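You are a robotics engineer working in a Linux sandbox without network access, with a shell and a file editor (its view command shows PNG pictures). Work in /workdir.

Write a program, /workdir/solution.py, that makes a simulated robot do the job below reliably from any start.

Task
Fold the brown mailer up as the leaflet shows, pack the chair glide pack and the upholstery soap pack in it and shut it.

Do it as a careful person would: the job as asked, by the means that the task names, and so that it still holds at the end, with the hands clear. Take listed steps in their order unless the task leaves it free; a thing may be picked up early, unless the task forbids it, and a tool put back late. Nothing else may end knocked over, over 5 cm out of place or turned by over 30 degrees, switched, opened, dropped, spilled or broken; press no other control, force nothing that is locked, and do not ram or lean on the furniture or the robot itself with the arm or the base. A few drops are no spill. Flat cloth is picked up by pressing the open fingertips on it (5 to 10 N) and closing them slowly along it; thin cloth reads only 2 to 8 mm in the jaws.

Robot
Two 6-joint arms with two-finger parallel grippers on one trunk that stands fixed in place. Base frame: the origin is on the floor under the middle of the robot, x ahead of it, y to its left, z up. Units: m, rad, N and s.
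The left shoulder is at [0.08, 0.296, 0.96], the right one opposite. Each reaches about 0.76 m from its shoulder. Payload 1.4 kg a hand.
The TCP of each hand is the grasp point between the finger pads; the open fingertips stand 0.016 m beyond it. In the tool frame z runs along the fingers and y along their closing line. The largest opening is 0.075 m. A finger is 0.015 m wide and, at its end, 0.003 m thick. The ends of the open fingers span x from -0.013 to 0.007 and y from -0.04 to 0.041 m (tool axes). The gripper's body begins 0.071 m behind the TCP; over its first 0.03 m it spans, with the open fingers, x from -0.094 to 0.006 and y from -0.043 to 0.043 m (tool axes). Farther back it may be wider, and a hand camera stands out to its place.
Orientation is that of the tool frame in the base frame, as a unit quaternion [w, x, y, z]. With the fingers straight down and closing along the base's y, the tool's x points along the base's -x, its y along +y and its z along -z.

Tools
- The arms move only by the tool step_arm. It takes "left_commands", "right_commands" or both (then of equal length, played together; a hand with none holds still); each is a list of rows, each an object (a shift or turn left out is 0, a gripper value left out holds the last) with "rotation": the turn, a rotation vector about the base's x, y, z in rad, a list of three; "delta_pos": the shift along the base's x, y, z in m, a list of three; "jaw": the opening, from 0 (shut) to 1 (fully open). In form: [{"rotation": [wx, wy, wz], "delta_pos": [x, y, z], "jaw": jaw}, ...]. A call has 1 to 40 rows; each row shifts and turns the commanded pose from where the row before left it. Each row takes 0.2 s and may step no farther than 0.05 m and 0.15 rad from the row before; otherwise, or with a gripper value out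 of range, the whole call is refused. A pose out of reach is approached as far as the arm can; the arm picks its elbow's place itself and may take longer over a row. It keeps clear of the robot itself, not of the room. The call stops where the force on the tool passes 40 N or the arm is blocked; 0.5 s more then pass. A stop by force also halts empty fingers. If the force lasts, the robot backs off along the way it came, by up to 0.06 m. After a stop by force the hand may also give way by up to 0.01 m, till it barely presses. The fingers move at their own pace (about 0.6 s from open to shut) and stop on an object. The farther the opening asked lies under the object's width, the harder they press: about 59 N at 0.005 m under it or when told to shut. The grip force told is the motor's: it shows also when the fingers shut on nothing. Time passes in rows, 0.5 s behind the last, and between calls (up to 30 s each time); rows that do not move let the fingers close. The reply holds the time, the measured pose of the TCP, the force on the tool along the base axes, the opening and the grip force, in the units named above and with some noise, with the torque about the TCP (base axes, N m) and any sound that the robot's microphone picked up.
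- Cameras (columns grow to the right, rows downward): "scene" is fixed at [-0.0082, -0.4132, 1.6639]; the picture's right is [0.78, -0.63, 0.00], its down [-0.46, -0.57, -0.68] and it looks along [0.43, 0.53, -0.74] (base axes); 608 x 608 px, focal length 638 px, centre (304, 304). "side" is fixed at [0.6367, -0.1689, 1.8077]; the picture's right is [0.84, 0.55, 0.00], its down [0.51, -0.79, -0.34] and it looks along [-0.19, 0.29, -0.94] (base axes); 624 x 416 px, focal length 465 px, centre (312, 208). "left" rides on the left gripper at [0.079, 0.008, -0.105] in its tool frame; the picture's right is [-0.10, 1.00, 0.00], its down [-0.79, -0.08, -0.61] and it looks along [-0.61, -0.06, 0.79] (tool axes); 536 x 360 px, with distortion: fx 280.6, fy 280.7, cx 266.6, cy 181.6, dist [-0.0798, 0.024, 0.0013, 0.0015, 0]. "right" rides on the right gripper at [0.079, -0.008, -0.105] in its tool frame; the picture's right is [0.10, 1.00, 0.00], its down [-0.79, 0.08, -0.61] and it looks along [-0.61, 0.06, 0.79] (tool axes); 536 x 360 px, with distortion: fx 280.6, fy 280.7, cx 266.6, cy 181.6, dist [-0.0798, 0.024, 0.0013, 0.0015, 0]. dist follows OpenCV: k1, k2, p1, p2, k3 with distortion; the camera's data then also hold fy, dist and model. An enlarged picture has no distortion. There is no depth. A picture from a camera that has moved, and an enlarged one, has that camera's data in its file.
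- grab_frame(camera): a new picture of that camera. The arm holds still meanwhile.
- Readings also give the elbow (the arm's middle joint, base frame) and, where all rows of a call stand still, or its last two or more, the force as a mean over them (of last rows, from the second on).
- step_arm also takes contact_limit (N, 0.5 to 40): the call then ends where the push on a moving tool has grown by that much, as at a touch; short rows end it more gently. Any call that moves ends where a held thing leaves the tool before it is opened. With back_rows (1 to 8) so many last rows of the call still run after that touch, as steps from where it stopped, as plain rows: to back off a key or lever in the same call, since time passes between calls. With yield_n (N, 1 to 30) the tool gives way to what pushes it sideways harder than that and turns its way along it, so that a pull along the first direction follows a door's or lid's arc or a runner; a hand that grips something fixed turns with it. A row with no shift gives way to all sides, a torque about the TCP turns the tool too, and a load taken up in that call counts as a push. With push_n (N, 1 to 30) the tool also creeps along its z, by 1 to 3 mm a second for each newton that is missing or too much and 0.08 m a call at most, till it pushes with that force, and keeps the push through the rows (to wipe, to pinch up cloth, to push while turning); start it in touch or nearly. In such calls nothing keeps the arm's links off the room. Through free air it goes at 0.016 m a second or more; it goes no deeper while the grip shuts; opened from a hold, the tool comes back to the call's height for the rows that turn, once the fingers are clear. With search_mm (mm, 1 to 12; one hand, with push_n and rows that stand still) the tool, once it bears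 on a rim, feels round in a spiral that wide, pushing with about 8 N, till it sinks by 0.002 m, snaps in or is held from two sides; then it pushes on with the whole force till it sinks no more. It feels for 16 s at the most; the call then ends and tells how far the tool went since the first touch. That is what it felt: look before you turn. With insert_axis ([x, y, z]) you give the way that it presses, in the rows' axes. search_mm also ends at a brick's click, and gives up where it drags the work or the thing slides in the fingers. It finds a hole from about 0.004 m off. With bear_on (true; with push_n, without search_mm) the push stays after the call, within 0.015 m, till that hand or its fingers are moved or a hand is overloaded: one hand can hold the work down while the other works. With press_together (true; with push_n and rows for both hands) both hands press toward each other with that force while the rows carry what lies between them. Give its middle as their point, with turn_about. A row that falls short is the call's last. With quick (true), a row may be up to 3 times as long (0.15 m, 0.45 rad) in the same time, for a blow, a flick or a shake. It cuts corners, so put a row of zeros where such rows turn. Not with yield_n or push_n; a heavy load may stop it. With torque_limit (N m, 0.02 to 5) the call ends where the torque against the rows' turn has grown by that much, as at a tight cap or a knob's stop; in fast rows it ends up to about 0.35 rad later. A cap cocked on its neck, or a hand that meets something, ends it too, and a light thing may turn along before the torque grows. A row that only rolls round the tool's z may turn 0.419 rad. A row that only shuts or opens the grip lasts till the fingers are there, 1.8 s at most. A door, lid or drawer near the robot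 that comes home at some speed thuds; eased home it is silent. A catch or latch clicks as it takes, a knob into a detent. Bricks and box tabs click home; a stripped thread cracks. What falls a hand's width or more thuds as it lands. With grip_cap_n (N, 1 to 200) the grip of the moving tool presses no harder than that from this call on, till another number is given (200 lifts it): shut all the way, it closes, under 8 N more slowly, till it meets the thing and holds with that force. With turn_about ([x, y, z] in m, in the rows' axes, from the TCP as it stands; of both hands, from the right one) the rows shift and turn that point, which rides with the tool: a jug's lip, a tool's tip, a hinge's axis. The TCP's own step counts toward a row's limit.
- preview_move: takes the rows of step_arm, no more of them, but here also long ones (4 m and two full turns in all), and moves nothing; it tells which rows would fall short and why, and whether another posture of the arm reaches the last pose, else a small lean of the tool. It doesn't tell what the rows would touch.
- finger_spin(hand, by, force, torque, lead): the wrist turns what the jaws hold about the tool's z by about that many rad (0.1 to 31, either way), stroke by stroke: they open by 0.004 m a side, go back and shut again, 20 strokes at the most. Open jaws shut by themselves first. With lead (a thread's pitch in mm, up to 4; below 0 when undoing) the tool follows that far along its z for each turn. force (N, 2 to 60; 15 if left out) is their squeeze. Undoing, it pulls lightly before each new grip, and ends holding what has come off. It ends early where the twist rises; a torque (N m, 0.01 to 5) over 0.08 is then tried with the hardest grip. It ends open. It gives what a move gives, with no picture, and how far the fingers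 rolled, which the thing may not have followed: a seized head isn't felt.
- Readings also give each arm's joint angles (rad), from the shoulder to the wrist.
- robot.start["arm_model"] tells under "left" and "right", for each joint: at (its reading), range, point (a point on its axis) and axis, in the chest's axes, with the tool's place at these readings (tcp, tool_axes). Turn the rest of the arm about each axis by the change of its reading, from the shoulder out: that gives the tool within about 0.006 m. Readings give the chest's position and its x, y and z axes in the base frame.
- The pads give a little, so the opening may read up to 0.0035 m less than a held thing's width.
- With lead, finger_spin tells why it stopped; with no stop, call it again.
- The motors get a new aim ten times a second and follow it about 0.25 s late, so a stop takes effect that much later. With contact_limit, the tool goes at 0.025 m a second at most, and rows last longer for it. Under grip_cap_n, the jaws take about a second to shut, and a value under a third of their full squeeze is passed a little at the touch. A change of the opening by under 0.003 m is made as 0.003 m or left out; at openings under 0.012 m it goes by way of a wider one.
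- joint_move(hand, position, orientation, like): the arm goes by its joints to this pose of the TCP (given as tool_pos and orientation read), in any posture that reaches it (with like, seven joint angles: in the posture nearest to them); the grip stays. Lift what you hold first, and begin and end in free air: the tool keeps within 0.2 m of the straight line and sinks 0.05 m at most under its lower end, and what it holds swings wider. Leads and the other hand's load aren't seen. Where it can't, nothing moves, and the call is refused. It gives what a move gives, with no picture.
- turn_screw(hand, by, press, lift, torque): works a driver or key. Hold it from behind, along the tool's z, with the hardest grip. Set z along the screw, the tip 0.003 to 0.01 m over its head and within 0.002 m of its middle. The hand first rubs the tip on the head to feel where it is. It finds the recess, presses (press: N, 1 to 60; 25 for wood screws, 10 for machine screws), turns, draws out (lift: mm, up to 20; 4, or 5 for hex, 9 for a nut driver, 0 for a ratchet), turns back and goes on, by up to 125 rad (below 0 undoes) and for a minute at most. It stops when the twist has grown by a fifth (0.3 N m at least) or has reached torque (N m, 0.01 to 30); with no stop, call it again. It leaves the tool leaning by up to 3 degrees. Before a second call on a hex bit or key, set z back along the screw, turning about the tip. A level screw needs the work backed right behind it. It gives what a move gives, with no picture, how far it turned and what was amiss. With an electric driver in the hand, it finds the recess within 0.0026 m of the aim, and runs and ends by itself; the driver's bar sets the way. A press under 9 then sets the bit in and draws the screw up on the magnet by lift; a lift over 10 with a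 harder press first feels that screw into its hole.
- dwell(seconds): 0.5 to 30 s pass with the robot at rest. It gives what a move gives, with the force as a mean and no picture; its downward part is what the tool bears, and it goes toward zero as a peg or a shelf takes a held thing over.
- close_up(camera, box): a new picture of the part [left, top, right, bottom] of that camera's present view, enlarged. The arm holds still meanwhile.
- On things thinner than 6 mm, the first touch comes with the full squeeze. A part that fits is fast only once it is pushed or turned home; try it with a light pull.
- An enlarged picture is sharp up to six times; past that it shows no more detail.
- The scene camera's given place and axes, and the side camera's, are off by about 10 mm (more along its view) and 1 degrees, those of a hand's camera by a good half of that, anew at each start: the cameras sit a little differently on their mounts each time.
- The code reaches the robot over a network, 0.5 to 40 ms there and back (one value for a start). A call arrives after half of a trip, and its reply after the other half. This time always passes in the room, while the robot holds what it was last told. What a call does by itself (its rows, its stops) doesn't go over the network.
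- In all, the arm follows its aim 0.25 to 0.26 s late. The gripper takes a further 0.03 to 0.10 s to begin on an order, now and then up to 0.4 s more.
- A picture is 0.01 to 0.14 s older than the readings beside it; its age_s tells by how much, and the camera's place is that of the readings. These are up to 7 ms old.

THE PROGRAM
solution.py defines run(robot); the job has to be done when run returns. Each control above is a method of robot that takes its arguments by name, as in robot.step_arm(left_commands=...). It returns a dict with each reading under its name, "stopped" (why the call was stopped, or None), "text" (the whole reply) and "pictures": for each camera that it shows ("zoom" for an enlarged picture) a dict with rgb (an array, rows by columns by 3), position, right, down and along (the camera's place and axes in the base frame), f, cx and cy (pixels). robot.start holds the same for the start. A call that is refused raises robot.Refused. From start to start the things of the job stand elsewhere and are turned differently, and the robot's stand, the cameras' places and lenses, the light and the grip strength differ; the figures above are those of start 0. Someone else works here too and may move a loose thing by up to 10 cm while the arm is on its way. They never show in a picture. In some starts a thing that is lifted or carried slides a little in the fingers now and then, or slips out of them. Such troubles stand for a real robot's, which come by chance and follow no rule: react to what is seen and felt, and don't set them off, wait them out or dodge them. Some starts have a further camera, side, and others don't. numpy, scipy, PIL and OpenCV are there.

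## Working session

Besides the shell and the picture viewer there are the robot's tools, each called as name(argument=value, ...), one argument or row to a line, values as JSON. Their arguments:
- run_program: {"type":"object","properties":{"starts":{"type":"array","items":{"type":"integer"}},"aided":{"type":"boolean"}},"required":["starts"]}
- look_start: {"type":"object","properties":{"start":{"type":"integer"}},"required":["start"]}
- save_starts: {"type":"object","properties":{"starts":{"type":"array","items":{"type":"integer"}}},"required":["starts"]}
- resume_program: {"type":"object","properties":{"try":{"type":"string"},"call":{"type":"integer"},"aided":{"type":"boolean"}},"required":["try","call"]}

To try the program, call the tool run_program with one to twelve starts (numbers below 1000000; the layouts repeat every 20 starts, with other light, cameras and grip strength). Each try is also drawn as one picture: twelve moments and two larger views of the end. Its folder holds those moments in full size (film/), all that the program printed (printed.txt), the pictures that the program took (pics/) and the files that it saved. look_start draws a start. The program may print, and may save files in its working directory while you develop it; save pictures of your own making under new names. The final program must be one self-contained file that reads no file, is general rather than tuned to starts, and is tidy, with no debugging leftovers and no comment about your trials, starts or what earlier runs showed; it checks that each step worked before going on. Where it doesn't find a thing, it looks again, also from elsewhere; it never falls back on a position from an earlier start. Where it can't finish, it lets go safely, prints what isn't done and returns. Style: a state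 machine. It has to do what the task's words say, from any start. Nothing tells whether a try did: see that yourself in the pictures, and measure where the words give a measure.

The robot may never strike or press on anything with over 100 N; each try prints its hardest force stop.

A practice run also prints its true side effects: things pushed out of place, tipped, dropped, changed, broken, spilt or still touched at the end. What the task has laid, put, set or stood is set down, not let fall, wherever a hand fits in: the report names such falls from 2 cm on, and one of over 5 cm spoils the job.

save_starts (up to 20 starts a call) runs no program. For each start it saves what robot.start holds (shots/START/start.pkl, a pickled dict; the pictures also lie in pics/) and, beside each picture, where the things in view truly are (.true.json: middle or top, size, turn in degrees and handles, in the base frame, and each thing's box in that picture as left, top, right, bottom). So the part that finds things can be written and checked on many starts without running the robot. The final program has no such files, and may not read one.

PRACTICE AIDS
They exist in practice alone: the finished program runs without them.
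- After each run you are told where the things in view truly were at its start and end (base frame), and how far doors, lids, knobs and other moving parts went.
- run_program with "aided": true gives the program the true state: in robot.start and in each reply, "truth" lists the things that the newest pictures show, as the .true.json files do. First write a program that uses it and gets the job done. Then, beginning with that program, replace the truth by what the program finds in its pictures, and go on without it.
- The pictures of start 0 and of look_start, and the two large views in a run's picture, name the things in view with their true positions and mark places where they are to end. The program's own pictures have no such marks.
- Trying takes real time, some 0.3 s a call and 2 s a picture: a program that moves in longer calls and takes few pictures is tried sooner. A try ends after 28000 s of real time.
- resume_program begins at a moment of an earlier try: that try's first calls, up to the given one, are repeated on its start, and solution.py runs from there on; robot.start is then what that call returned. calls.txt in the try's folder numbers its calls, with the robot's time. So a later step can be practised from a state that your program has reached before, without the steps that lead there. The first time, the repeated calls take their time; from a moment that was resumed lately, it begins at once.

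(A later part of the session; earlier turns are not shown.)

```bash
cd /workdir/dev; cat c6_hands.py c7_job.py
```

```text
# ------------------------------------------------------------ hands and eyes

TABLE_GUESS = 0.74
CHEST_FRONT = 0.18
WORK_X = 0.425
FULL_GRIP = 200


def room_at(arm, tip, tool):
    """How much room a pose leaves to the joints' ends and to the robot's chest, in metres."""
    camera = tip + tool @ vec(0.08, 0, -0.12)
    return min(0.3 * joint_margin(arm.joints_for(tip, tool)), camera[0] - 0.02 - CHEST_FRONT)


def easiest(arm, options, poses):
    """The first option whose poses all leave enough room, or else the one that leaves most."""
    return max(options, key=lambda option: min(0.036, *(room_at(arm, *pose) for pose in poses(option))))


def leaning_home(arm, tip, lean):
    """Tool axes that lean toward the arm's own shoulder."""
    away = tip - arm_root(arm.hand)
    return rot_z(np.arctan2(away[1], away[0])) @ rot_y(-rad(lean)) @ DOWN


def calibrate(arms, sightings, blank):
    """Fit the arms' errors and the blank's pose to the sightings of it; give the blank."""
    def misfit(values, only=None):
        errors = {s: values[4 + 36 * n:40 + 36 * n] for n, s in enumerate(arms)}
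        misses = []
        for s, q, way, gravity, seen_axes, seen_place in sightings:
            if only not in (None, s):
                misses.append(np.full(6, np.nan))
                continue
            axes, place = arms[s].camera_at(q, way, errors[s], gravity)
            twist = turn_of(rot_z(values[3]) @ seen_axes @ axes.T)
            shift = values[:3] + rot_z(values[3]) @ seen_place - place + np.cross(twist, 0.15 * axes[:, 2])
            misses.append(np.r_[shift / 0.0005, twist / 0.002])
        return np.concatenate(misses + [(errors[s] - ERROR_MEAN) / ERROR_SPREAD for s in arms])

    values = np.concatenate([blank.centre, [blank.yaw]] + [arm.errors for arm in arms.values()])
    owners = [None] * 4 + [s for s in arms for _ in range(36)]
    for _ in range(2):
        miss = misfit(values)
        slopes = [misfit(values + 1e-6 * step, owner) - miss for step, owner in zip(np.eye(len(values)), owners)]
        values = values - np.linalg.lstsq(np.nan_to_num(slopes).T / 1e-6, miss, rcond=None)[0]
    if np.sqrt(np.mean(misfit(values)[:-72] ** 2)) > 2.5:
        raise Unfinished("the views of the blank do not agree")
    for n, arm in enumerate(arms.values()):
        arm.errors = values[4 + 36 * n:40 + 36 * n]
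    return Mailer(values[:3], rot_z(values[3]))


class Hands:
    """Moving, holding and looking: what all the steps of the job are made of."""

    def __init__(self, robot):
        self.robot = robot
        self.arms = {s: Arm(NAME[s], robot.start) for s in (LEFT, RIGHT)}
        self.box, self.mat = None, None
        self.holding = {}
        self.heard = ""

    # Moving

    def path(self, s):
        return Path(self.arms[s])

    def go(self, *paths, **options):
        reply = play(self.robot, self.arms.values(), *paths, **options)
        self.heard += str(reply.get("heard", ""))

    def fly(self, *paths, **options):
        """Move through free air, which also shows how the arms trail their commands."""
        before = [path.arm.q for path in paths]
        self.go(*(path.wait(2) for path in paths), **options)
        for path, q in zip(paths, before):
            path.arm.settle(q)

    def come_to(self, s, tip, tool, opening, distance):
        """Bring a hand to that distance short of a pose; give the path that goes on to it."""
        self.fly(self.path(s).grip(opening).swing(tip - distance * tool[:, 2], tool), grip_cap_n=FULL_GRIP)
        return self.path(s).line(tip - 0.015 * tool[:, 2], speed=0.08).line(tip, rows=4).wait(1)

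    def rest(self, *sides):
        """Take these hands up beside the mailer, from where their cameras see it."""
        paths = []
        for s in sides:
            tip = self.box.at(s * 195, -20, 135)
            tip[0] = max(tip[0], 0.33)
            tool = easiest(self.arms[s], [self.box.hand(s * 25, pitch) for pitch in (0, 10, 20, 30)],
                           lambda tool: [(tip, tool)])
            path = self.path(s)
            if np.linalg.norm(path.tip - tip) > 0.025 or np.linalg.norm(turn_of(path.tool @ tool.T)) > 0.25:
                paths.append(path.swing(tip, tool).grip(0, 2))
        if paths:
            self.fly(*paths)

    def backed_out(self, path, height):
        """Add a way back along the fingers, till the tips are that high over the table."""
        rise = self.box.centre[2] + height - path.tip[2]
        return path.line(path.tip - path.tool[:, 2] * np.clip(rise / -path.tool[2, 2], 0.02, 0.16), speed=0.1)

    # Holding the mailer

    def press(self, s, u, v, leans=tuple(product((20, 35), (0, 10, 20, 30)))):
        """Press the mailer's floor onto the mat with the shut fingertips."""
        tip = self.box.at(u, v, 3)
        tool = easiest(self.arms[s], [self.box.hand(s * roll, pitch) for roll, pitch in leans],
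                       lambda tool: [(tip, tool), (tip - 0.1 * tool[:, 2], tool)])
        self.go(self.come_to(s, tip, tool, 0, 0.1).line(force=-12 * EZ, rows=2).wait(1))
        self.holding[s] = "floor"

    def pinch(self, s, tip, tool, opening, distance, what, thinnest=0.001, thickest=0.005):
        """Take card between the fingers and check that it is there."""
        self.go(self.come_to(s, tip, tool, opening, distance).grip(0, 6))
        self.holding[s] = what
        if not thinnest < self.arms[s].width < thickest:
            raise Unfinished(f"the {NAME[s]} hand missed the {what}")

    def let_go(self, s):
        """Take a hand off what it holds, and back to its rest."""
        what = self.holding.pop(s, None)
        if what:
            path = self.path(s).line(force=np.zeros(3), rows=2).wait(1)
            if what == "wall's top":
                path.line(path.tip + 0.02 * EZ)
            elif what != "floor":
                self.go(path)
                path = self.path(s).grip(32, 4)
            self.go(self.backed_out(path, 0.105), may_lose=True)
        self.rest(s)

    # Looking

    def view(self, camera):
        picture = self.robot.grab_frame(camera=camera)["pictures"][camera]
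        solids = [part for arm in self.arms.values() for part in arm.solids(arm.hand != camera)]
        for arm in self.arms.values():
            if arm.hand == camera:
                return View(picture, arm.camera_at(arm.measured, arm.way), solids, 1 + np.linalg.norm(arm.force) / 4)
        return View(picture, camera_pose(picture), solids)

    def look(self, moved=(), fixed=()):
        """See where the mailer stands and how it is bent; moved: the creases that may have changed much."""
        self.rest(*(s for s in self.arms if s not in self.holding))
        views = [self.view(NAME[s]) for s in self.arms]
        self.box = self.measure(views, moved, fixed)

    def measure(self, views, moved, fixed):
        box = fit_mailer(self.box, views, moved, fixed)
        if box is None:
            raise Unfinished("the mailer was not seen where it should be")
        return box

    def standby(self, s):
        """The pose in which a hand is out of the other's way and overlooks the table."""
        return vec(0.3, 0.46 if s == LEFT else -0.27, 0.97), rot_z(s * 0.8) @ rot_y(-0.3) @ DOWN

    def stand_by(self, swivel=0.0):
        poses = {s: self.standby(s) for s in self.arms}
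        self.fly(*(self.path(s).travel(tip, rot_z(s * swivel) @ tool).grip(0) for s, (tip, tool) in poses.items()))

    def viewpoints(self, s, count):
        """Poses that show the flat blank to a hand's camera and differ as much as they can."""
        arm, random, found = self.arms[s], np.random.default_rng(count), []

        def shows_outline(axes, place):
            x, y, z = ((self.box.centre + OUTLINE @ self.box.axes.T / 1000 - place) @ axes).T
            seen = OUTLINE[(np.abs(x) < 0.85 * z) & (y > -0.55 * z) & (y < np.minimum(np.abs(x) - 0.2 * z, 0.2 * z))]
            return len(seen) > 140 and np.linalg.eigvalsh(np.cov(seen[:, :2].T))[0] > 55 ** 2

        for _ in range(20000):
            lean, heading = random.uniform(0, 0.85), random.uniform(-np.pi, np.pi)
            tool = turn(lean * vec(np.cos(heading), np.sin(heading), 0)) @ rot_z(random.uniform(-2.2, 2.7)) @ DOWN
            eye, gaze = tool @ vec(0.08, 0, -0.12), tool @ vec(-0.3, 0, 0.95)
            target = self.box.at(random.uniform(-70, 70), random.uniform(-20, 100), 0)
            tip = target + gaze * (random.uniform(0.06, 0.15) + eye[2]) / min(gaze[2], -0.1) - eye
            spots = np.array([tip, tip + eye, tip - tool @ (WRIST_TO_TCP + TIP)])
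            clear = (spots[:, 0].min() > 0.235 and spots[1, 2] > target[2] + 0.1 and gaze[2] < -0.6
                     and np.all(spots[:, :2].max(0) < self.box.centre[:2] + (0.17, 0.16)))
            q = inverse(arm.hand, tip - tool @ TIP, tool) if clear else None
            if joint_margin(q) > 0.15 and shows_outline(tool @ arm.mount[0], tip + eye):
                found.append((q, tip, tool))
                if len(found) == 15 * count:
                    break
        if not found:
            raise Unfinished(f"the {NAME[s]} hand cannot look at the mailer")
        joints = np.array([pose[0] for pose in found]) * (1, 1, 1, 1, 1, 0.6)
        chosen = [np.abs(joints - joints.mean(0)).sum(1).argmin()]
        while len(chosen) < count:
            chosen.append(np.min([np.linalg.norm(joints - joints[k], axis=1) for k in chosen], 0).argmax())
        tour = [chosen.pop(0)]
        while chosen:
            tour.append(chosen.pop(np.abs(joints[chosen] - joints[tour[-1]]).max(1).argmin()))
        return [found[k][1:] for k in tour]

    def sight_blank(self, count):
        """Calibrate both arms on the flat blank, with that many views each, and find it and the mat."""
        sightings, views = [], []
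        for s, arm in self.arms.items():
            for tip, tool in self.viewpoints(s, count):
                self.fly(self.path(s).grip(0).travel(tip, tool).wait(2))
                view = self.view(arm.hand)
                seen = blank_in_view(self.box, view)
                if seen is not None:
                    view.axes, view.place = seen.axes.T @ view.axes, seen.local(view.place) / 1000
                    sightings.append((s, arm.measured, arm.way, gravity_torques(arm.hand, arm.measured),
                                      view.axes, view.place))
                    views.append(view)
                    self.box = calibrate(self.arms, sightings, self.box)
            self.fly(self.path(s).travel(*self.standby(s)))
            if sum(sighting[0] == s for sighting in sightings) < 0.6 * count:
                raise Unfinished(f"the {arm.hand} hand's camera did not see the blank")
        for view in views:
            view.axes, view.place = self.box.axes @ view.axes, self.box.at(*view.place * 1000)
        self.mat = find_mat(views, self.box)


# ------------------------------------------------------------------ the job

FRONT_END, BACK_END = -1, 1
END = {FRONT_END: "front", BACK_END: "back"}
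SWIVELS = (0, 0.5, -0.5)

# The outline of the shut fingers, in millimetres from their tip.
SHUT_FINGERS = np.vstack([np.linspace(a, b, 12) * (1, s, 1) for s in (1, -1) for a, b in (
    ((7, 2, 0), (9, 8, -29)), ((-6, 2, 0), (-34, 8, -29)), ((9, 8, -29), (10, 22, -70)),
    ((-34, 8, -29), (-83, 22, -70)))])


def touching(box, name, u, v, tool, gap=0.0):
    """Where the shut fingertips are when the fingers just touch a panel's outer face, and the way into it."""
    axes = box.frame(name)[0]
    points = SHUT_FINGERS @ (axes.T @ tool).T + (u, v, 0)
    outline = PANELS[name][3].astype(np.float32)
    over = [cv2.pointPolygonTest(outline, (point[0], point[1]), False) >= 0 for point in points]
    return box.on(name, u, v, -points[over, 2].max() - gap), axes[:, 2]


def outer_pad(box, s, u, z, roll, pitch, opening):
    """The pose in which the end of the outer finger's pad is at (u, z), across a side wall."""
    return box.at(s * (u - opening / 2 * cos(roll)), 0, z + opening / 2 * sin(roll)), box.hand(s * roll, pitch)


def tipped(box, tilt, lift):
    """The mailer with its floor tilted, standing on its front wall's edge, which rises by the angle lift."""
    axes = box.axes @ rot_x(rad(tilt))
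    crease = box.at(0, -119 + 62.5 * cos(lift), 62.5 * sin(lift))
    return Mailer(crease + 0.0565 * axes[:, 1], axes, box.angles)


def carried(pose, before, after):
    """Where a hand must be that held the mailer in this pose before it was moved."""
    change = after.axes @ before.axes.T
    return after.centre + change @ (pose[0] - before.centre), change @ pose[1]


class Job(Hands):
    """The steps of the job, each with its own motions."""

    def __init__(self, robot):
        super().__init__(robot)
        self.found = self.calibrated = False
        self.locked = set()
        self.packs = [Pack("chair glide pack", (0.085, 0.05, 0.019), "red"),
                      Pack("upholstery soap pack", (0.075, 0.045, 0.018), "purple")]

    def held_creases(self):
        """The creases that the locked side walls hold, which need no measuring."""
        return [name for name in CREASES for s in self.locked
                if name in END.values() or name.startswith(NAME[s]) and "wing" not in name]

    def check(self, *moved):
        self.look(moved, self.held_creases())

    def expect(self, angles):
        self.box = self.box.bent(angles)

    def site(self, x, beside, turned=0.0):
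        """The mailer at that distance from the robot, that far left of the mat's middle and turned to the right."""
        return Mailer(vec(x, self.mat[1] + beside, self.box.centre[2]), rot_z(-rad(90 + turned)), self.box.angles)

    def far_left(self):
        """From 0 to 1: how hard it is for the right hand to reach the mat."""
        return np.interp(self.mat[1], (0.2, 0.3), (0, 1))

    def site_for(self, s):
        """Where the mailer stands while this hand works on its side."""
        if s == LEFT:
            return self.site(WORK_X, -0.08, -4 * self.far_left())
        return self.site(WORK_X, np.clip(0.2 - self.mat[1], -0.07, -0.005))

    def flat_site(self):
        """Where the flat blank has most room; with its right flap raised it can lie farther right."""
        return self.site(min(WORK_X, self.mat[0] - 0.085), -0.07 if self.box.flap(RIGHT) > 30 else -0.015)

    def lies_at(self, site, slack=1.0):
        return (np.linalg.norm(site.centre - self.box.centre) < 0.016 * np.sqrt(slack)
                and abs(wrap(site.yaw - self.box.yaw)) < 0.08 * slack)

    def slide(self, s, site):
        """Slide the mailer to a site by the wall that this hand holds, and hold it down there."""
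        path, start = self.path(s).line(force=np.zeros(3), rows=2), self.box
        grasp = path.tip, path.tool
        for f in parts(1 + int(np.linalg.norm(site.centre - start.centre) / 0.008 + abs(wrap(site.yaw - start.yaw)) / 0.05)):
            path.line(*carried(grasp, start, start.toward(site, f)), rows=1)
        self.box = Mailer(site.centre, site.axes, start.angles)
< truncated lines 309-708 >
... in range(6):
            crosswise = abs(pack.axes[:, 0] @ unit((pack.centre - arm_root(arm.hand)) * (1, 1, 0))) < 0.8
            grasp = self.grasp_for(pack, 0.025 if crosswise else 0.004)
            if grasp is None:
                self.turn_pack(pack)
                self.find_pack(pack)
                continue
            self.fly(self.path(RIGHT).grip(75).travel(grasp[0] + 0.055 * EZ, grasp[1]))
            expected = pack.centre
            if not pack.locate([self.view("right")], height, lambda point: np.linalg.norm(point - expected) < 0.15):
                self.find_pack(pack)
                continue
            grasp = self.grasp_for(pack, 0.004)
            if grasp and np.linalg.norm(pack.centre - expected) < 0.02:
                break
        else:
            raise Unfinished(f"the {pack.name} cannot be taken hold of")
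        tip, tool, lean = grasp
        if np.linalg.norm(turn_of(tool @ arm.tip(planned=True)[1].T)) > 0.3:
            self.fly(self.path(RIGHT).travel(tip + 0.055 * EZ, tool))
        self.take(pack, tip, tool)
        self.go(self.path(RIGHT).line(tip + 0.055 * EZ))
        return lean

    def take(self, pack, tip, tool):
        """Lower the open fingers round a pack, shut them, and check that they hold it by its width."""
        self.go(self.path(RIGHT).line(tip + 0.025 * EZ, tool).line(tip, speed=0.03).wait(2))
        self.go(self.path(RIGHT).grip(0, 7), grip_cap_n=30)
        self.holding[RIGHT], pack.taken_at = pack, (tip, tool)
        if abs(self.arms[RIGHT].width + 0.001 - pack.size[1]) > 0.005:
            raise Unfinished(f"the {pack.name} was missed")

    def set_down(self, pack, tip, tool):
        """Lower the held pack till it bears on the mailer's floor, and let go of it."""
        path = self.path(RIGHT).line(tip + 0.012 * EZ, tool)
        self.go(path.wait(2))
        tip = tip + np.clip(path.tip - self.arms[RIGHT].tip()[0], -0.006, 0.006) * (0.7, 0.7, 0)
        path = self.path(RIGHT).line(tip, speed=0.02).line(force=-1.5 * EZ, rows=2).wait(1)
        self.go(path.line(force=np.zeros(3), rows=1).line(path.tip + 0.001 * EZ))
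        self.go(self.path(RIGHT).grip(1000 * pack.size[1] + 9, 5))
        del self.holding[RIGHT]

    def lies_inside(self, pack, u, roll):
        """Look down into the mailer and tell whether a pack lies on its floor."""
        box = self.box
        self.fly(self.path(RIGHT).line(box.at(u, -6, 105), box.hand(roll, 31), speed=0.08).grip(75, 2))
        view = self.view("right")
        return pack.locate([view.hide(box.walls_toward(view.place))], box.centre[2] + THICK / 1000,
                           lambda point: np.all(np.abs(box.local(point)[:2]) < (85, 60)))

    def stow(self, pack, u, roll):
        """Set a pack down on the mailer's floor, clear of where the wings and the tuck flap come in."""
        self.make_room()
        box = self.box
        if pack.taken_at is None or not self.lies_inside(pack, u, roll):
            lean = self.pick(pack)
            pitch = np.clip(lean, 29, 36 - roll / 4)
            tool, z = box.hand(roll, pitch), 7 + 40 * sin(abs(lean - pitch)) + 25 * sin(roll)
            path = self.path(RIGHT).travel(box.at(225, -8, z + 85), tool)
            self.go(path.line(box.at(u, 0, z + 80), speed=0.1).wait(2))
            self.set_down(pack, box.at(u, 5, z), tool)
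        pack.packed = self.lies_inside(pack, u, roll)
        corners = box.local(pack.corners())
        if pack.packed and (np.abs(corners[:, 0]).max() > 80 or corners[:, 1].min() < -51):
            skew = wrap(2 * (pack.yaw - box.yaw - HALF_PI)) / 2
            tool, z = box.hand(roll, 32), 8 + 25 * sin(roll)
            self.go(self.path(RIGHT).grip(1000 * pack.size[1] + 14, 2))
            self.take(pack, box.at(*box.local(pack.centre)[:2] + (0, 3), z), rot_z(np.clip(skew, -0.3, 0.3)) @ tool)
            self.set_down(pack, box.at(u, 5, z), tool)
            pack.packed = self.lies_inside(pack, u, roll)
        self.fly(self.path(RIGHT).line(box.at(195, -20, 135), speed=0.12))
        self.check()

    # Shutting

    def hold_side(self, s, site=None):
        """Take a side wall between the fingers, slide the mailer to its site and hold it down."""
        if self.holding.get(s) == "side wall":
            return
        self.free_hands()
        self.pinch(s, self.box.at(s * 89.8, -17, 43), self.box.hand(s * 2, 40), 38, 0.052, "side wall", 0.006, 0.013)
        self.slide(s, site or (self.site_for(LEFT) if s == RIGHT else self.site(WORK_X, -0.08)))
        self.check()

    def fold_tuck(self):
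        self.hold_side(LEFT)
        start = self.box

        def pose(tuck, lid):
            box = start.bent({"tuck": tuck, "lid": lid})
            return (box.on("tuck", 48, 259.5),
                    box.frame("tuck")[0] @ tool_axes(-vec(sin(65), cos(65), 0), vec(cos(65), -sin(65), 0)))

        tuck, lid = start.angles["tuck"], start.angles["lid"]
        self.pinch(RIGHT, *pose(tuck, lid), 52, 0.07, "tuck flap")
        path = self.path(RIGHT)
        for f in parts(12):
            path.line(*pose(tuck + f * (105 - tuck), lid + f * (-25 - lid)))
        self.go(path.wait(2))
        self.robot.dwell(seconds=15)
        path = self.path(RIGHT)
        for f in parts(6):
            path.line(*pose(105 - 45 * f, 25 * f - 25))
        self.go(path.wait(1).grip(38, 4).line(path.tip - 0.07 * path.tool[:, 2]), may_lose=True)
        del self.holding[RIGHT]
        self.expect({"tuck": 58, "lid": 0})
        self.check("tuck")

    def fold_wing(self, s):
        self.hold_side(-s)
        name, box = NAME[s] + " wing", self.box

        def pose(angle):
            tool = box.hand(s * np.interp(angle, (0, 160), (46, 55)), np.interp(angle, (0, 90, 160), (10, 35, 50)))
            return {name: angle}, s * 121, 182, tool

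        first = box.angles[name] - 4
        self.push_over(s, name, pose, first, 162, lambda angle: 2.3 * min(1, (angle - first) / 20))
        self.expect({name: 88})
        self.check(name)

    def shut(self):
        """Straddle lid and tuck flap with one hand, bring the flap in behind the front wall, and press the lid home."""
        self.free_hands()
        box, arm = self.box, self.arms[LEFT]
        # One finger of the right hand bears on the side wall, clear of the lid; the other hangs outside.
        top, tool = box.at(96, 0, 60.5), box.hand(45, 15)
        path = self.come_to(RIGHT, top + 0.015 * EZ, tool, 16, 0.05)
        self.go(path.line(top, rows=4).line(force=-14 * EZ, rows=3).wait(1))
        self.holding[RIGHT] = "wall's top"

        def tool_at(pitch):
            return box.axes @ rot_x(rad(pitch)) @ box.axes.T @ box.hand(-22, 0, -90)

        def straddle(lid, tuck, down, pitch, slack):
            bent, across = box.bent({"lid": lid, "tuck": tuck}), box.way(0, cos(pitch), sin(pitch))
            front, normal = bent.on("tuck", 0, 229.5 + down, 0), bent.frame("lid")[0][:, 2]
            opening = np.clip(1000 * (bent.on("lid", 0, 0, 0) - front) @ normal / (across @ normal) + slack, 10, 72)
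            return front + across * opening / 2000, tool_at(pitch), opening

        def on_lid(lid, along, opening, pitch):
            rear = box.bent({"lid": lid}).on("lid", 0, 119.4 + along, 0)
            return rear - box.way(0, cos(pitch), sin(pitch)) * opening / 2000, tool_at(pitch), opening

        def follow(offset, tip, tool, opening, down):
            """Go on to a pose; give the offset that makes up for how far the hand was pushed off it."""
            self.go(self.path(LEFT).grip(opening).line(tip + offset, tool, force=-down * EZ, rows=3).wait(1),
                    may_lose=True)
            return np.clip(0.85 * offset + 0.6 * (tip - arm.tip()[0]), -0.025, 0.025)

        # Each stage: lid, tuck flap, the front finger's place on it, pitch, slack in the jaws, and the push down.
        # Once both fingertips bear on the card, the hand rolls with the lid so that they need not slide.
        stages = np.array([(box.angles["lid"], box.angles["tuck"], 33, 6, 18, 0), (7, 88, 33, 5, 18, 3),
                           (9, 102, 35, 3, 13, 3.5), (12, 109, 38, 3, 1, 4), (22, 119, 44, 3, -1, 5.5),
                           (35, 122, 44, 8, -1, 5), (51, 123, 44, 21, -1, 4), (66, 123, 43, 35, -1, 3.5)])
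        tip, tool, opening = straddle(*stages[0, :5])
        above = tip + 0.023 * EZ
        self.fly(self.path(LEFT).grip(opening).swing(above + box.way(-0.1, 0, 0), tool).line(above))
        offset = np.zeros(3)
        for before, after in zip(stages, stages[1:]):
            for stage in before + np.outer(parts(3), after - before):
                offset = follow(offset, *straddle(*stage[:5]), stage[5])
        for stage in ((71, 69, 45, 24), (72, 69, 54, 14), (74, 68, 66, 7), (79, 66, 72, 5), (85, 64, 72, 5),
                      (90, 64, 72, 5)):
            offset = follow(offset, *on_lid(*stage), 4.5)
        self.go(self.path(LEFT).line(force=-5 * EZ, rows=2).wait(3))
        self.robot.dwell(seconds=20)
        path = self.path(LEFT).line(force=np.zeros(3), rows=2)
        self.go(path.line(path.tip + 0.09 * EZ), may_lose=True)
        self.expect({"lid": 90, "tuck": 89, "left wing": 89, "right wing": 89})
        self.let_go(RIGHT)
        self.check("lid")

    def press_lid(self):
        """Press the lid the rest of the way down, near its front edge."""
        top, tool = self.box.on("lid", 0, 212, 0), self.box.hand(-20, 15)
        path = self.come_to(LEFT, top + 0.008 * EZ, tool, 0, 0.06).line(self.box.at(0, -36, 64), force=-6 * EZ, rows=8)
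        self.go(path.wait(2))
        self.robot.dwell(seconds=20)
        self.go(self.backed_out(self.path(LEFT).line(force=np.zeros(3), rows=2), 0.14))
        self.expect({"lid": 90})
        self.check("lid")

    # After a step has failed

    def withdraw(self):
        """Let go of everything, setting a pack down first, and take both hands up."""
        for s, arm in self.arms.items():
            held = self.holding.pop(s, None)
            if isinstance(held, Pack) and arm.width > 0.015:
                self.put_back(*held.taken_at)
            arm.give_in()
            self.go(self.path(s).wait(3), may_lose=True)
            path = self.path(s).grip(1000 * arm.width + 20, 4)
            if path.tip[2] < TABLE_GUESS + 0.12:
                path.reachable_part(path.tip - path.tool[:, 2] * 0.11)
            self.go(path, may_lose=True)

    def put_back(self, tip, tool):
        """Set the held pack down where it was taken from."""
        path = self.path(RIGHT)
        if np.linalg.norm((path.tip - tip)[:2]) > 0.05:
            path.reachable_part(vec(*path.tip[:2], tip[2] + 0.09)).travel(tip + 0.055 * EZ, tool)
        self.go(path.line(tip + 0.012 * EZ, tool).line(tip, speed=0.02).wait(2), may_lose=True)

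    def search(self):
        """Look for the mailer from farther away, from one place after the other, and measure it anew."""
        loose = [name for name in CREASES if name not in self.held_creases() and "inner" not in name]
        last = self.box
        for swivel in SWIVELS:
            self.stand_by(swivel)
            self.box = find_nearby(last, [self.view(NAME[s]) for s in self.arms])
            if attempt(self, "look again", partial(self.check, *loose)):
                return
            self.box = last
        raise Unfinished("the mailer was lost from sight")

    def recover(self):
        self.withdraw()
        if self.calibrated:
            self.search()
        else:
            self.found = False


class State:
    """A state of the job: what is done in it, when it is over, and the state to go back to if it fails."""

    def __init__(self, name, act, is_over, back_to=None, tries=3):
        self.name, self.act, self.is_over = name, act, is_over
        self.back_to, self.tries = back_to or name, tries


def make_states(job):
    def bent(name, least):
        return lambda: job.box.angles[name] >= least

    def flap_bent(s, least):
        return lambda: job.box.flap(s) >= least

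    def first_folds(s):
        crease = State(f"crease the {NAME[s]} flap", partial(job.crease_flap, s), flap_bent(s, 12), tries=8)
        return [crease, State(f"raise the {NAME[s]} flap", partial(job.raise_flap, s), flap_bent(s, 42), crease.name, 4)]

    states = [State("find the mailer", job.find, lambda: job.found, tries=5),
              State("lay it ready", job.centre, job.centred, "find the mailer", 5),
              State("calibrate", job.calibrate_fully, lambda: job.calibrated and job.centred(), "find the mailer")]
    states += first_folds(RIGHT) + [State("make room on the left", job.centre, job.centred, tries=4)] + first_folds(LEFT)
    states += [State("fold the front and back walls", job.fold_front_and_back, bent("back", 55))]
    for s in (LEFT, RIGHT):
        side = NAME[s]
        states += [State(f"fold the {side} {END[end]} ear", partial(job.fold_ear, s, end),
                         bent(f"{side} {END[end]} ear", 78)) for end in (BACK_END, FRONT_END)]
        states += [State(f"fold the {side} flap", partial(job.fold_flap, s), flap_bent(s, 88)),
                   State(f"stand the back wall up for the {side} wall", partial(job.straighten_back, s),
                         bent("back", 79)),
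                   State(f"lock the {side} wall", partial(job.roll_side, s), lambda s=s: s in job.locked,
                         f"fold the {side} back ear", 5)]
    states += [State(f"pack the {pack.name}", partial(job.stow, pack, u, roll), lambda pack=pack: pack.packed, tries=5)
               for pack, u, roll in zip(job.packs, (-37, 27), (12, 0))]
    return states + [State("fold the left wing", partial(job.fold_wing, LEFT), bent("left wing", 78)),
                     State("fold the tuck flap", job.fold_tuck, bent("tuck", 45)),
                     State("fold the right wing", partial(job.fold_wing, RIGHT), bent("right wing", 78)),
                     State("shut the lid", job.shut, bent("lid", 70), "fold the left wing"),
                     State("press the lid home", job.press_lid, bent("lid", 85))]


def attempt(job, name, act):
    """Do something; tell whether it ran to its end."""
    try:
        act()
    except (Unfinished, job.robot.Refused) as trouble:
        print(f"{name}: {trouble}")
        return False
    return True


def work(job, states, index=0):
    """Go through the states; give those that are left undone."""
    names = [state.name for state in states]
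    while index < len(states):
        state = states[index]
        if state.is_over():
            index += 1
            continue
        if not state.tries:
            break
        state.tries -= 1
        job.enter(state, index)
        if not (attempt(job, state.name, state.act) or any(attempt(job, "recover", job.recover) for _ in range(3))):
            break
        if not state.is_over():
            index = names.index(state.back_to)
    return names[index:]
```

```bash
cd /workdir/dev; sed -n 78,300p c7_job.py
```

```text
    def lies_at(self, site, slack=1.0):
        return (np.linalg.norm(site.centre - self.box.centre) < 0.016 * np.sqrt(slack)
                and abs(wrap(site.yaw - self.box.yaw)) < 0.08 * slack)

    def slide(self, s, site):
        """Slide the mailer to a site by the wall that this hand holds, and hold it down there."""
        path, start = self.path(s).line(force=np.zeros(3), rows=2), self.box
        grasp = path.tip, path.tool
        for f in parts(1 + int(np.linalg.norm(site.centre - start.centre) / 0.008 + abs(wrap(site.yaw - start.yaw)) / 0.05)):
            path.line(*carried(grasp, start, start.toward(site, f)), rows=1)
        self.box = Mailer(site.centre, site.axes, start.angles)
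        self.go(path.wait(2).line(force=-10 * EZ, rows=2).wait(2))

    def free_hands(self):
        if self.holding:
            for s in list(self.holding):
                self.let_go(s)
            self.check()

    # Finding the blank and laying it ready

    def find(self):
        self.box = None
        for swivel in SWIVELS:
            self.stand_by(swivel)
            for camera in ("left", "right", "scene"):
                view = self.view(camera)
                blank = blank_in_view(find_blank(view, TABLE_GUESS), view)
                if blank is not None:
                    self.box = Mailer(vec(*blank.centre[:2], TABLE_GUESS), rot_z(blank.yaw))
                    self.sight_blank(3)
                    self.found = True
                    return
        raise Unfinished("the mailer was not found")

    def centred(self):
        return self.lies_at(self.flat_site())

    def centre(self):
        """Slide the blank to its site under the fingertips: of both hands, or of the left one past a raised flap."""
        start, goal = self.box, self.flat_site()
        spots = {s: [(s * 122, 0), (s * 114, 86), (s * 104, 185)] for s in self.arms}
        if start.flap(RIGHT) > 30:
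            spots = {LEFT: [(0, 52)]}

        def pose(s, choice, box, height=3):
            spot, lean = choice
            return box.at(*spot, height), leaning_home(self.arms[s], start.toward(goal, 0.5).at(*spot, 0), lean)

        chosen = {s: easiest(self.arms[s], [(spot, lean) for lean in (12, 24, 36) for spot in spots[s]],
                             lambda choice: [pose(s, choice, box, height) for box in (start, goal) for height in (3, 70)])
                  for s in spots}
        self.fly(*(self.path(s).grip(0).travel(*pose(s, chosen[s], start, 70)) for s in chosen))
        paths = {s: self.path(s).line(*pose(s, chosen[s], start, 15), rows=4).line(*pose(s, chosen[s], start), rows=3)
                 .line(force=-6 * EZ, rows=3) for s in chosen}
        ends = {s: pose(s, chosen[s], goal)[0] for s in chosen}
        for s, path in paths.items():
            path.line(force=-6 * EZ + 3 * (ends[s] - path.tip) / max(np.linalg.norm(ends[s] - path.tip), 0.005), rows=2)
            for f in parts(14):
                path.line(*pose(s, chosen[s], start.toward(goal, f)), rows=1)
        self.box = goal
        self.go(*(path.wait(2) for path in paths.values()))
        lags = {s: (ends[s] - self.arms[s].tip()[0]) * (1, 1, 0) for s in chosen}
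        self.go(*(self.path(s).line(ends[s] + lags[s], rows=3).wait(2).line(ends[s], force=-6 * EZ, rows=1)
                  .line(force=np.zeros(3), rows=2).line(ends[s] + 0.07 * EZ, rows=4) for s in chosen))
        self.look(fixed=CREASES)

    def calibrate_fully(self):
        self.stand_by()
        self.sight_blank(8)
        sighted = self.box
        self.look(fixed=CREASES)
        self.calibrated = np.linalg.norm(self.box.centre - sighted.centre) < 0.005

    # Folding

    def stroke_flap(self, s, stroke):
        """Hold the floor down and move the edge of an inner wall with the pad of the outer finger.

        Each part of the stroke gives the pad's place, its push inward and downward, and the number of rows.
        """
        box = self.box
        if self.holding.get(-s) != "floor":
            self.press(-s, -s * 30, 10)

        def pad(u, z):
            return outer_pad(box, s, u, z, 7, pitch, 45)

        pitch = easiest(self.arms[s], (0, 10, 20, 30), lambda pitch: [
            outer_pad(box, s, u, z, 7, pitch, 45) for u, z in ((229, 0), (135, 40), (200, 100))])
        self.fly(self.path(s).grip(45).swing(*pad(229, 70)))
        path = self.path(s).line(*pad(229, 8)).wait(1)
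        for u, z, inward, down, rows in stroke:
            path.line(*pad(u, z), force=box.way(-s * inward, 0, -down), rows=rows)
        self.go(self.backed_out(path, 0.1))

    def crease_flap(self, s):
        """Lift the edge off the mat and push it inward: the card gives way at the outer of its two close creases."""
        self.stroke_flap(s, [(228, 0, 0, 2.5, 4), (223, 0, 4, 2, 5), (223, -1, 3, 7, 3), (222, -1, 6, 7, 2),
                             (222, 0, 5, 1, 2), (221, 20, 4.2, 0, 2), (213, 46, 4.2, 0.4, 2), (206, 54, 5.2, 1.3, 2),
                             (198, 55, 6.5, 2.2, 4), (184, 63, 3, 1.5, 3), (184, 63, 3, 1.5, 2), (220, 58, 0, 0, 4)])
        self.expect({NAME[s] + " top": 20})
        self.check(NAME[s] + " top")

    def raise_flap(self, s):
        """Reach under the creased inner wall and bend it up, so that it can be taken hold of."""
        arc = [(160 + 63 * cos(angle), 63 * sin(angle) - 20, 2 * (angle < 60), 0, 1)
               for angle in np.linspace(20, 100, 15)]
        self.stroke_flap(s, [(228, 1, 0, 0, 1), *arc, (136, 36, 1.5, 0, 3), (136, 36, 1.5, 0, 8), (165, 42, 0, 0, 3),
                             (207, 36, 0, 0, 4)])
        self.expect({NAME[s] + " top": 55 - self.box.angles[NAME[s] + " inner"]})
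        self.let_go(-s)
        self.check(NAME[s] + " top")

    def fold_front_and_back(self):
        """Carry the blank tilted by its left flap, crease the front wall, and swing the back wall over."""
        start = self.box
        site = self.site(WORK_X, -0.075, 9 * self.far_left())
        flap = start.flap(LEFT) + 2

        def on_flap(box, pitch, off=0.0):
            tool = box.hand(flap - 88, pitch)
            return box.at(-157 - 36 * cos(flap), 15, 1.5 + 36 * sin(flap)) - off * tool[:, 2], tool

        pitch = easiest(self.arms[LEFT], (-8, -2, 4, 10, 16), lambda pitch: [
            on_flap(box, pitch, off) for box in (start, site) for off in (0, 0.07)])
        self.pinch(LEFT, *on_flap(start, pitch), 38, 0.07, "flap")
        grasp = self.arms[LEFT].tip(planned=True)

        def tilt(path, box, angle, lift):
            return path.line(*carried(grasp, start, tipped(box, angle, lift)), rows=1)

        def behind_lid(floor, angle, back, v):
            """The pose of the right hand's shut fingers behind the lid."""
            steep = angle + back
            rise, swing = np.interp(steep, (100, 150), (28, 42)), np.interp(steep, (55, 155), (15, 20))
            roll = np.interp(steep, (55, 155), (20, 70))
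            tool = site.axes @ tool_axes(vec(-cos(rise) * cos(swing), cos(rise) * sin(swing), -sin(rise)),
                                         vec(0, -cos(roll), -sin(roll)))
            return floor.bent({"back": back}).on("lid", 52, v, np.interp(steep, (55, 120, 155), (-14, -7, -3))), tool

        def swing_back(first, last):
            path = self.path(RIGHT)
            for back in sweep(first, last, 14):
                path.line(*behind_lid(site, 0, back, np.interp(back, (90, 140), (205, 165))), rows=1)
            return path

        left = self.path(LEFT)
        for f in parts(12):
            tilt(left, start.toward(site, f), 30 * f, 30 * f)
        self.box = site
        self.go(left.wait(1))

        pin, tool = site.at(35, -85, 3), site.hand(20, 9, 85)
        self.go(self.come_to(RIGHT, pin - 0.025 * tool[:, 2], tool, 0, 0.055))
        left = self.path(LEFT)
        for f in parts(6):
            tilt(left, site, 30 + 10 * f, 30 - 30 * f)
        self.go(left, self.path(RIGHT).line(pin, rows=6).line(force=-8 * EZ, rows=3).wait(1))
        left = self.path(LEFT)
        for angle in sweep(40, 55, 8):
            tilt(left, site, angle, 0)
        self.go(left.wait(2))
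        self.robot.dwell(seconds=15)
        left = self.path(LEFT)
        for f in parts(5):
            tilt(left, site, 55 - f, 28 * f)
        self.go(left, self.backed_out(self.path(RIGHT).wait(2).line(force=np.zeros(3), rows=2), 0.11).wait(1))

        self.go(self.come_to(RIGHT, *behind_lid(tipped(site, 54, 28), 54, -9, 250), 0, 0.1))
        left, right = self.path(LEFT), self.path(RIGHT)
        for f in parts(16):
            angle, lift = 54 * (1 - f), 28 * max(0, 1 - 2 * f)
            tilt(left, site, angle, lift)
            right.line(*behind_lid(tipped(site, angle, lift), angle, 99 * f - 9, 250 - 45 * f), rows=1)
        self.go(left.wait(2), right.wait(2))
        self.go(swing_back(90, 157).wait(2))
        self.robot.dwell(seconds=25)
        right = swing_back(157, 80)
        self.go(right.line(right.tip - 0.09 * right.tool[:, 2]))
        self.expect({"front": 29, "back": 81})
        self.rest(RIGHT)
        self.let_go(LEFT)
        self.check("front", "back")

    def hold_front(self, s):
        """Stand the front wall upright with this hand, slide the mailer to where the other works, and hold it."""
        if self.holding.get(s) == "front wall":
            return
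        self.free_hands()

        def pose(box, angle, off=0.0):
            box = box.bent({"front": angle})
            return (box.on("front", s * 50, -84.5, THICK / 2 - off),
                    box.frame("front")[0] @ rot_x(HALF_PI) @ box.axes.T @ box.hand(s * 29, 0, s * 90))

        box, resting = self.box, self.box.angles["front"]
        angle = max(resting, min(resting + 30, 62))
        self.pinch(s, *pose(box, angle, 28 * np.tan(rad(angle - resting))), 41, 0.055, "front wall")
        path = self.path(s).line(*pose(box, angle), rows=3).line(force=-6 * EZ * (angle < 80), rows=2)
        for step in sweep(angle, 91, 6):
            path.line(*pose(box, step))
        self.go(path)
        self.expect({"front": 90})
        self.slide(s, self.site_for(-s))
        self.check()

    def push_over(self, s, name, pose, first, last, force):
        """Push a panel round with the shut fingers, hold it there till its crease has set, and let it come back."""
        def at(angle, gap=0.0):
            angles, u, v, tool = pose(angle)
            tip, inward = touching(self.box.bent(angles), name, u, v, tool, gap)
            return tip, tool, inward

        tip, tool, _ = at(first - 4, 8)
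        path = self.come_to(s, tip, tool, 0, 0.04)
        for angle in sweep(first, last, int((last - first) / 7)):
            tip, tool, inward = at(angle)
            path.line(tip, tool, force=force(angle) * inward)
        self.go(path.wait(2))
        self.robot.dwell(seconds=15)
        path, free = self.path(s), 0.65 * (last - 12) - 5
```

```bash
cd /workdir/dev; sed -n 300,495p c7_job.py
```

```text
        path, free = self.path(s), 0.65 * (last - 12) - 5
        for angle in sweep(last, free + 3, 5):
            tip, tool, inward = at(angle)
            path.line(tip, tool, force=force(last) * inward * max(0, angle - free - 15) / 60)
        self.go(self.backed_out(path.line(at(free, 6)[0]), max(0.11, path.tip[2] - self.box.centre[2] + 0.03)))

    def brace_back(self, s):
        """Press the floor with this hand so that its body keeps the loose back wall from tipping forward."""
        if not self.lies_at(self.site_for(-s), 4):
            self.hold_front(s)
        if self.holding.get(s) != "floor":
            self.free_hands()
            self.press(s, s * 30, 10, [(25, 20)])

    def fold_ear(self, s, end):
        if end == BACK_END and not self.locked:
            self.brace_back(-s)
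        else:
            self.hold_front(-s)
        name, box = f"{NAME[s]} {END[end]} ear", self.box
        back = box.angles["back"]

        def front_pose(angle):
            tool = box.hand(s * 15, np.interp(angle, (0, 70, 150), (21, 18, 12)))
            return {name: angle}, s * np.interp(angle, (0, 60), (130.3, 126.3)), -90.5, tool

        def back_pose(angle):
            """The hand winds between the wing and the flap, and a loose back wall gives way to it."""
            roll, pitch, spin, loaded = (np.interp(angle, (-4, 10, 25, 45, 70, 160), values) for values in (
                (42, 40, 36, 32, 16, 18), (14, 11, 26, 32, 46, 45), (12, -8, -13, -14, -13, 0), (81, 81, 81, 81, 80, 60)))
            wall = back if self.locked else np.interp(angle - box.angles[name], (0, 10), (back, loaded))
            return ({name: angle, "back": wall}, s * np.interp(angle, (0, 60), (130.3, 126.3)), 90.5,
                    box.hand(s * roll, pitch, s * spin))

        first = max(0, box.angles[name] - 5)
        self.push_over(s, name, back_pose if end == BACK_END else front_pose, first, 160,
                       lambda angle: 1.5 * min(1, (angle - first) / 20))
        self.expect({name: 90, "back": back if self.locked or end == FRONT_END else 65})
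        if self.holding[-s] == "floor":
            self.let_go(-s)
        self.check(name, *[NAME[s] + " wing"] * (end == BACK_END))

    def fold_flap(self, s):
        self.hold_front(-s)
        top, inner, box = NAME[s] + " top", NAME[s] + " inner", self.box
        first, kink = box.flap(s), box.angles[inner]

        def pose(angle):
            return ({top: angle - kink, inner: kink}, s * 205, 0,
                    box.hand(s * np.interp(angle, (50, 100, 160), (30, 10, 8)), 25))

        self.push_over(s, inner, pose, first, 168, lambda angle: 3 * min(1, (angle - first) / 70))
        self.expect({top: 102 - kink})
        self.check(top)

    def straighten_back(self, s):
        """Nudge the lid forward till the back wall stands upright."""
        self.hold_front(-s)
        box, tool = self.box, self.box.hand(s * 55, 22, s * 70)

        def behind(angle, gap):
            return box.bent({"back": angle}).on("lid", s * 64, 238, -gap)

        self.fly(self.path(s).swing(box.at(s * 160, 0, 200), tool))
        path = self.come_to(s, behind(box.angles["back"], 20), tool, 0, 0.05)
        for angle in np.linspace(box.angles["back"], 98, 6):
            path.line(behind(angle, 12))
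        path.wait(5).line(behind(76, 16))
        self.go(path.line(path.tip - 0.06 * tool[:, 2]))
        self.expect({"back": 83})
        self.check("back")

    def roll_side(self, s):
        """Raise a side wall over its ears, roll the inner wall down inside, and squeeze till the tabs lock."""
        self.hold_front(-s)
        box, holder = self.box, self.arms[-s]

        def pad(u, z, roll, opening):
            return outer_pad(box, s, u, z, roll, 28, opening)

        under = self.come_to(s, *pad(161, 4, 45, 75), 75, 0.09).line(*pad(151, 4, 45, 75), rows=3)
        held, force = holder.tip(planned=True), holder.force
        tipping = self.path(-s).line(force=0.3 * force, rows=2)
        self.go(tipping.swivel(box.at(-s * 93, 0, 0), box.way(0, -s * rad(4), 0), 3).wait(2))
        self.go(under)
        path = self.path(s).wait(2)
        for angle in sweep(15, 90, 13):
            out, reach = np.interp(angle, (15, 45), (13, 2.5)), np.interp(angle, (15, 45, 90), (57, 50, 48))
            path.line(*pad(93.3 + reach * cos(angle) + out * sin(angle), 1.5 + reach * sin(angle) - out * cos(angle),
                           45, 75), force=2 * box.way(-s * sin(angle), 0, cos(angle)))
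        self.go(path.wait(2), self.path(-s).line(*held, force=force, rows=4), may_lose=True)
        path = self.path(s)
        for roll, opening in ((37, 70), (29, 64), (21, 58), (14, 54), (9, 50)):
            path.grip(opening).line(*pad(95.5, 50, roll, opening))
        path.wait(3)
        for z, opening, roll, down in ((50, 50, 7, 3), (42, 49, 6, 5), (34, 48, 5, 6), (26, 46, 4, 7),
                                       (17, 44, 3, 8), (8, 42, 2, 8)):
            path.grip(opening).line(*pad(95.5, z - opening * sin(roll), roll, opening),
                                    force=box.way(-s * 1.5, 0, -down), rows=2)
        self.go(path.wait(3), may_lose=True)
        self.heard = ""
        self.go(self.path(s).line(force=-2 * EZ, rows=2).grip(27).line(*pad(95.5, 15, 1, 27), rows=3).wait(1),
                may_lose=True)
        self.go(self.path(s).grip(0).line(*pad(95.5, 15, 1, 10), force=np.zeros(3), rows=2).wait(6), may_lose=True)
        doubled = 0.006 < self.arms[s].width < 0.012
        # The pad's friction draws the inner wall down, so that its tabs sink into the slots.
        self.go(self.path(s).wait(3).line(*pad(95.5, 4, 1, 10), force=-14 * EZ, rows=6).wait(3),
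                grip_cap_n=5, may_lose=True)
        self.go(self.path(s).line(force=-5 * EZ, rows=3).wait(12).line(force=np.zeros(3), rows=3),
                grip_cap_n=1, may_lose=True)
        self.go(self.path(s).grip(26, 5), may_lose=True)
        self.go(self.backed_out(self.path(s), 0.12), grip_cap_n=FULL_GRIP, may_lose=True)
        if doubled and "click" not in self.heard:
            top, tool = box.at(s * 88, 0, 67), box.hand(s * 20, 20)
            path = self.come_to(s, top + 0.012 * EZ, tool, 0, 0.03).line(top, rows=4).line(force=-14 * EZ, rows=3)
            self.go(path.wait(5).line(force=np.zeros(3), rows=2).grip(14, 3).line(top + 0.05 * EZ))
        side = NAME[s]
        self.expect({side + " outer": 89.6, side + " top": 84, side + " inner": 95.5, side + " front ear": 90,
                     side + " back ear": 90, "front": 90, "back": 89.5})
        if doubled and "click" in self.heard:
            self.locked.add(s)
            self.check()
        else:
            self.check(side + " outer", side + " inner", side + " top", "back")

    # Packing

    def make_room(self):
        """Stand the folded mailer where the right hand reaches into it, and let go of it."""
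        far = self.far_left()
        goal = self.site(WORK_X - 0.02 * far, -0.08 - 0.03 * far, -28 * far)
        if not self.lies_at(goal):
            if LEFT in self.holding:
                self.slide(LEFT, goal)
            else:
                self.hold_side(RIGHT, goal)
        self.free_hands()

    def find_pack(self, pack):
        """Look for a pack on the table beside the mat, from one place after the other."""
        height, arm = self.box.centre[2], self.arms[RIGHT]

        def outside(point):
            return np.any(np.abs(self.box.local(point)[:2]) > (95, 60)) and point[1] < self.mat[1] + 0.245

        for x, beside, heading in ((-0.06, -0.36, 0), (-0.06, -0.46, 0.2), (-0.08, -0.3, -0.6), (-0.12, -0.3, 0.6)):
            tip = vec(np.clip(self.mat[0] + x, 0.33, 0.47), self.mat[1] + beside, height + 0.19)
            tool = easiest(arm, [rot_z(heading) @ rot_y(-rad(lean)) @ DOWN for lean in (10, 20, 30)],
                           lambda tool: [(tip, tool)])
            self.fly(self.path(RIGHT).grip(75).travel(tip, tool).wait(1))
            if pack.locate([self.view("right")], height, outside):
                return
        self.rest(RIGHT)
        if not pack.locate([self.view(camera) for camera in ("left", "scene")], height, outside):
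            raise Unfinished(f"the {pack.name} was not found")

    def grasp_for(self, pack, least_room):
        """The pose in which the hand best takes a pack by its long sides and its lean along the pack, or None."""
        best = np.inf, None
        for lean, across, half_turn in product((32, 27, 36, 22, 39, 42, 45, 47), (0, 4, -4, 8, -8, 12, -12), (0, np.pi)):
            tool = pack.axes @ rot_z(half_turn) @ rot_x(rad(across)) @ rot_y(-rad(lean)) @ DOWN
            tip = pack.centre + EZ * (0.033 * sin(abs(across)) - 0.0025) + 0.005 * tool[:, 2] * (1, 1, 0)
            room = min(room_at(self.arms[RIGHT], tip + height * EZ, tool) for height in (0, 0.05))
            camera = self.box.local(tip + tool @ vec(0.09, 0, -0.13))
            cost = abs(lean - 32) + 2 * max(0, lean - 35) + 1.5 * abs(across) + 330 * max(0, 0.036 - room)
            if room > least_room and cost < best[0] and np.any(np.abs(camera[:2]) > (175, 100)):
                best = cost, (tip, tool, lean)
        return best[1]

    def turn_pack(self, pack):
        """Push the nearer end of a pack round, so that it points more toward the right shoulder."""
        arm = self.arms[RIGHT]
        home = (arm_root(arm.hand) - pack.centre) * (1, 1, 0)
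        along, across = (axis * np.sign(axis @ home) for axis in pack.axes.T[:2])
        first = pack.centre + 0.36 * pack.size[0] * along - (pack.size[1] / 2 + 0.012) * across - 0.001 * EZ
        pivot = pack.centre - 0.04 * along
        way = [pivot + turn(rad(angle) * np.cross(along, across)) @ (first - pivot) for angle in range(0, 36, 7)]
        tool = easiest(arm, [leaning_home(arm, first, lean) for lean in (20, 26, 32, 38, 44)],
                       lambda tool: [(first - 0.012 * across + height * EZ, tool) for height in (0, 0.05)])
        self.fly(self.path(RIGHT).grip(0).travel(first - 0.012 * across + 0.05 * EZ, tool))
        path = self.path(RIGHT).line(first - 0.012 * across, speed=0.05)
        for point in way:
            path.line(point, speed=0.03)
        self.go(path.wait(2).line(way[-2]).line(path.tip + 0.06 * EZ))

    def pick(self, pack):
        """Take a pack up; give the lean of the hand that holds it."""
        arm, height = self.arms[RIGHT], self.box.centre[2]
        self.find_pack(pack)
        for _ in range(6):
            crosswise = abs(pack.axes[:, 0] @ unit((pack.centre - arm_root(arm.hand)) * (1, 1, 0))) < 0.8
            grasp = self.grasp_for(pack, 0.025 if crosswise else 0.004)
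            if grasp is None:
                self.turn_pack(pack)
                self.find_pack(pack)
                continue
```

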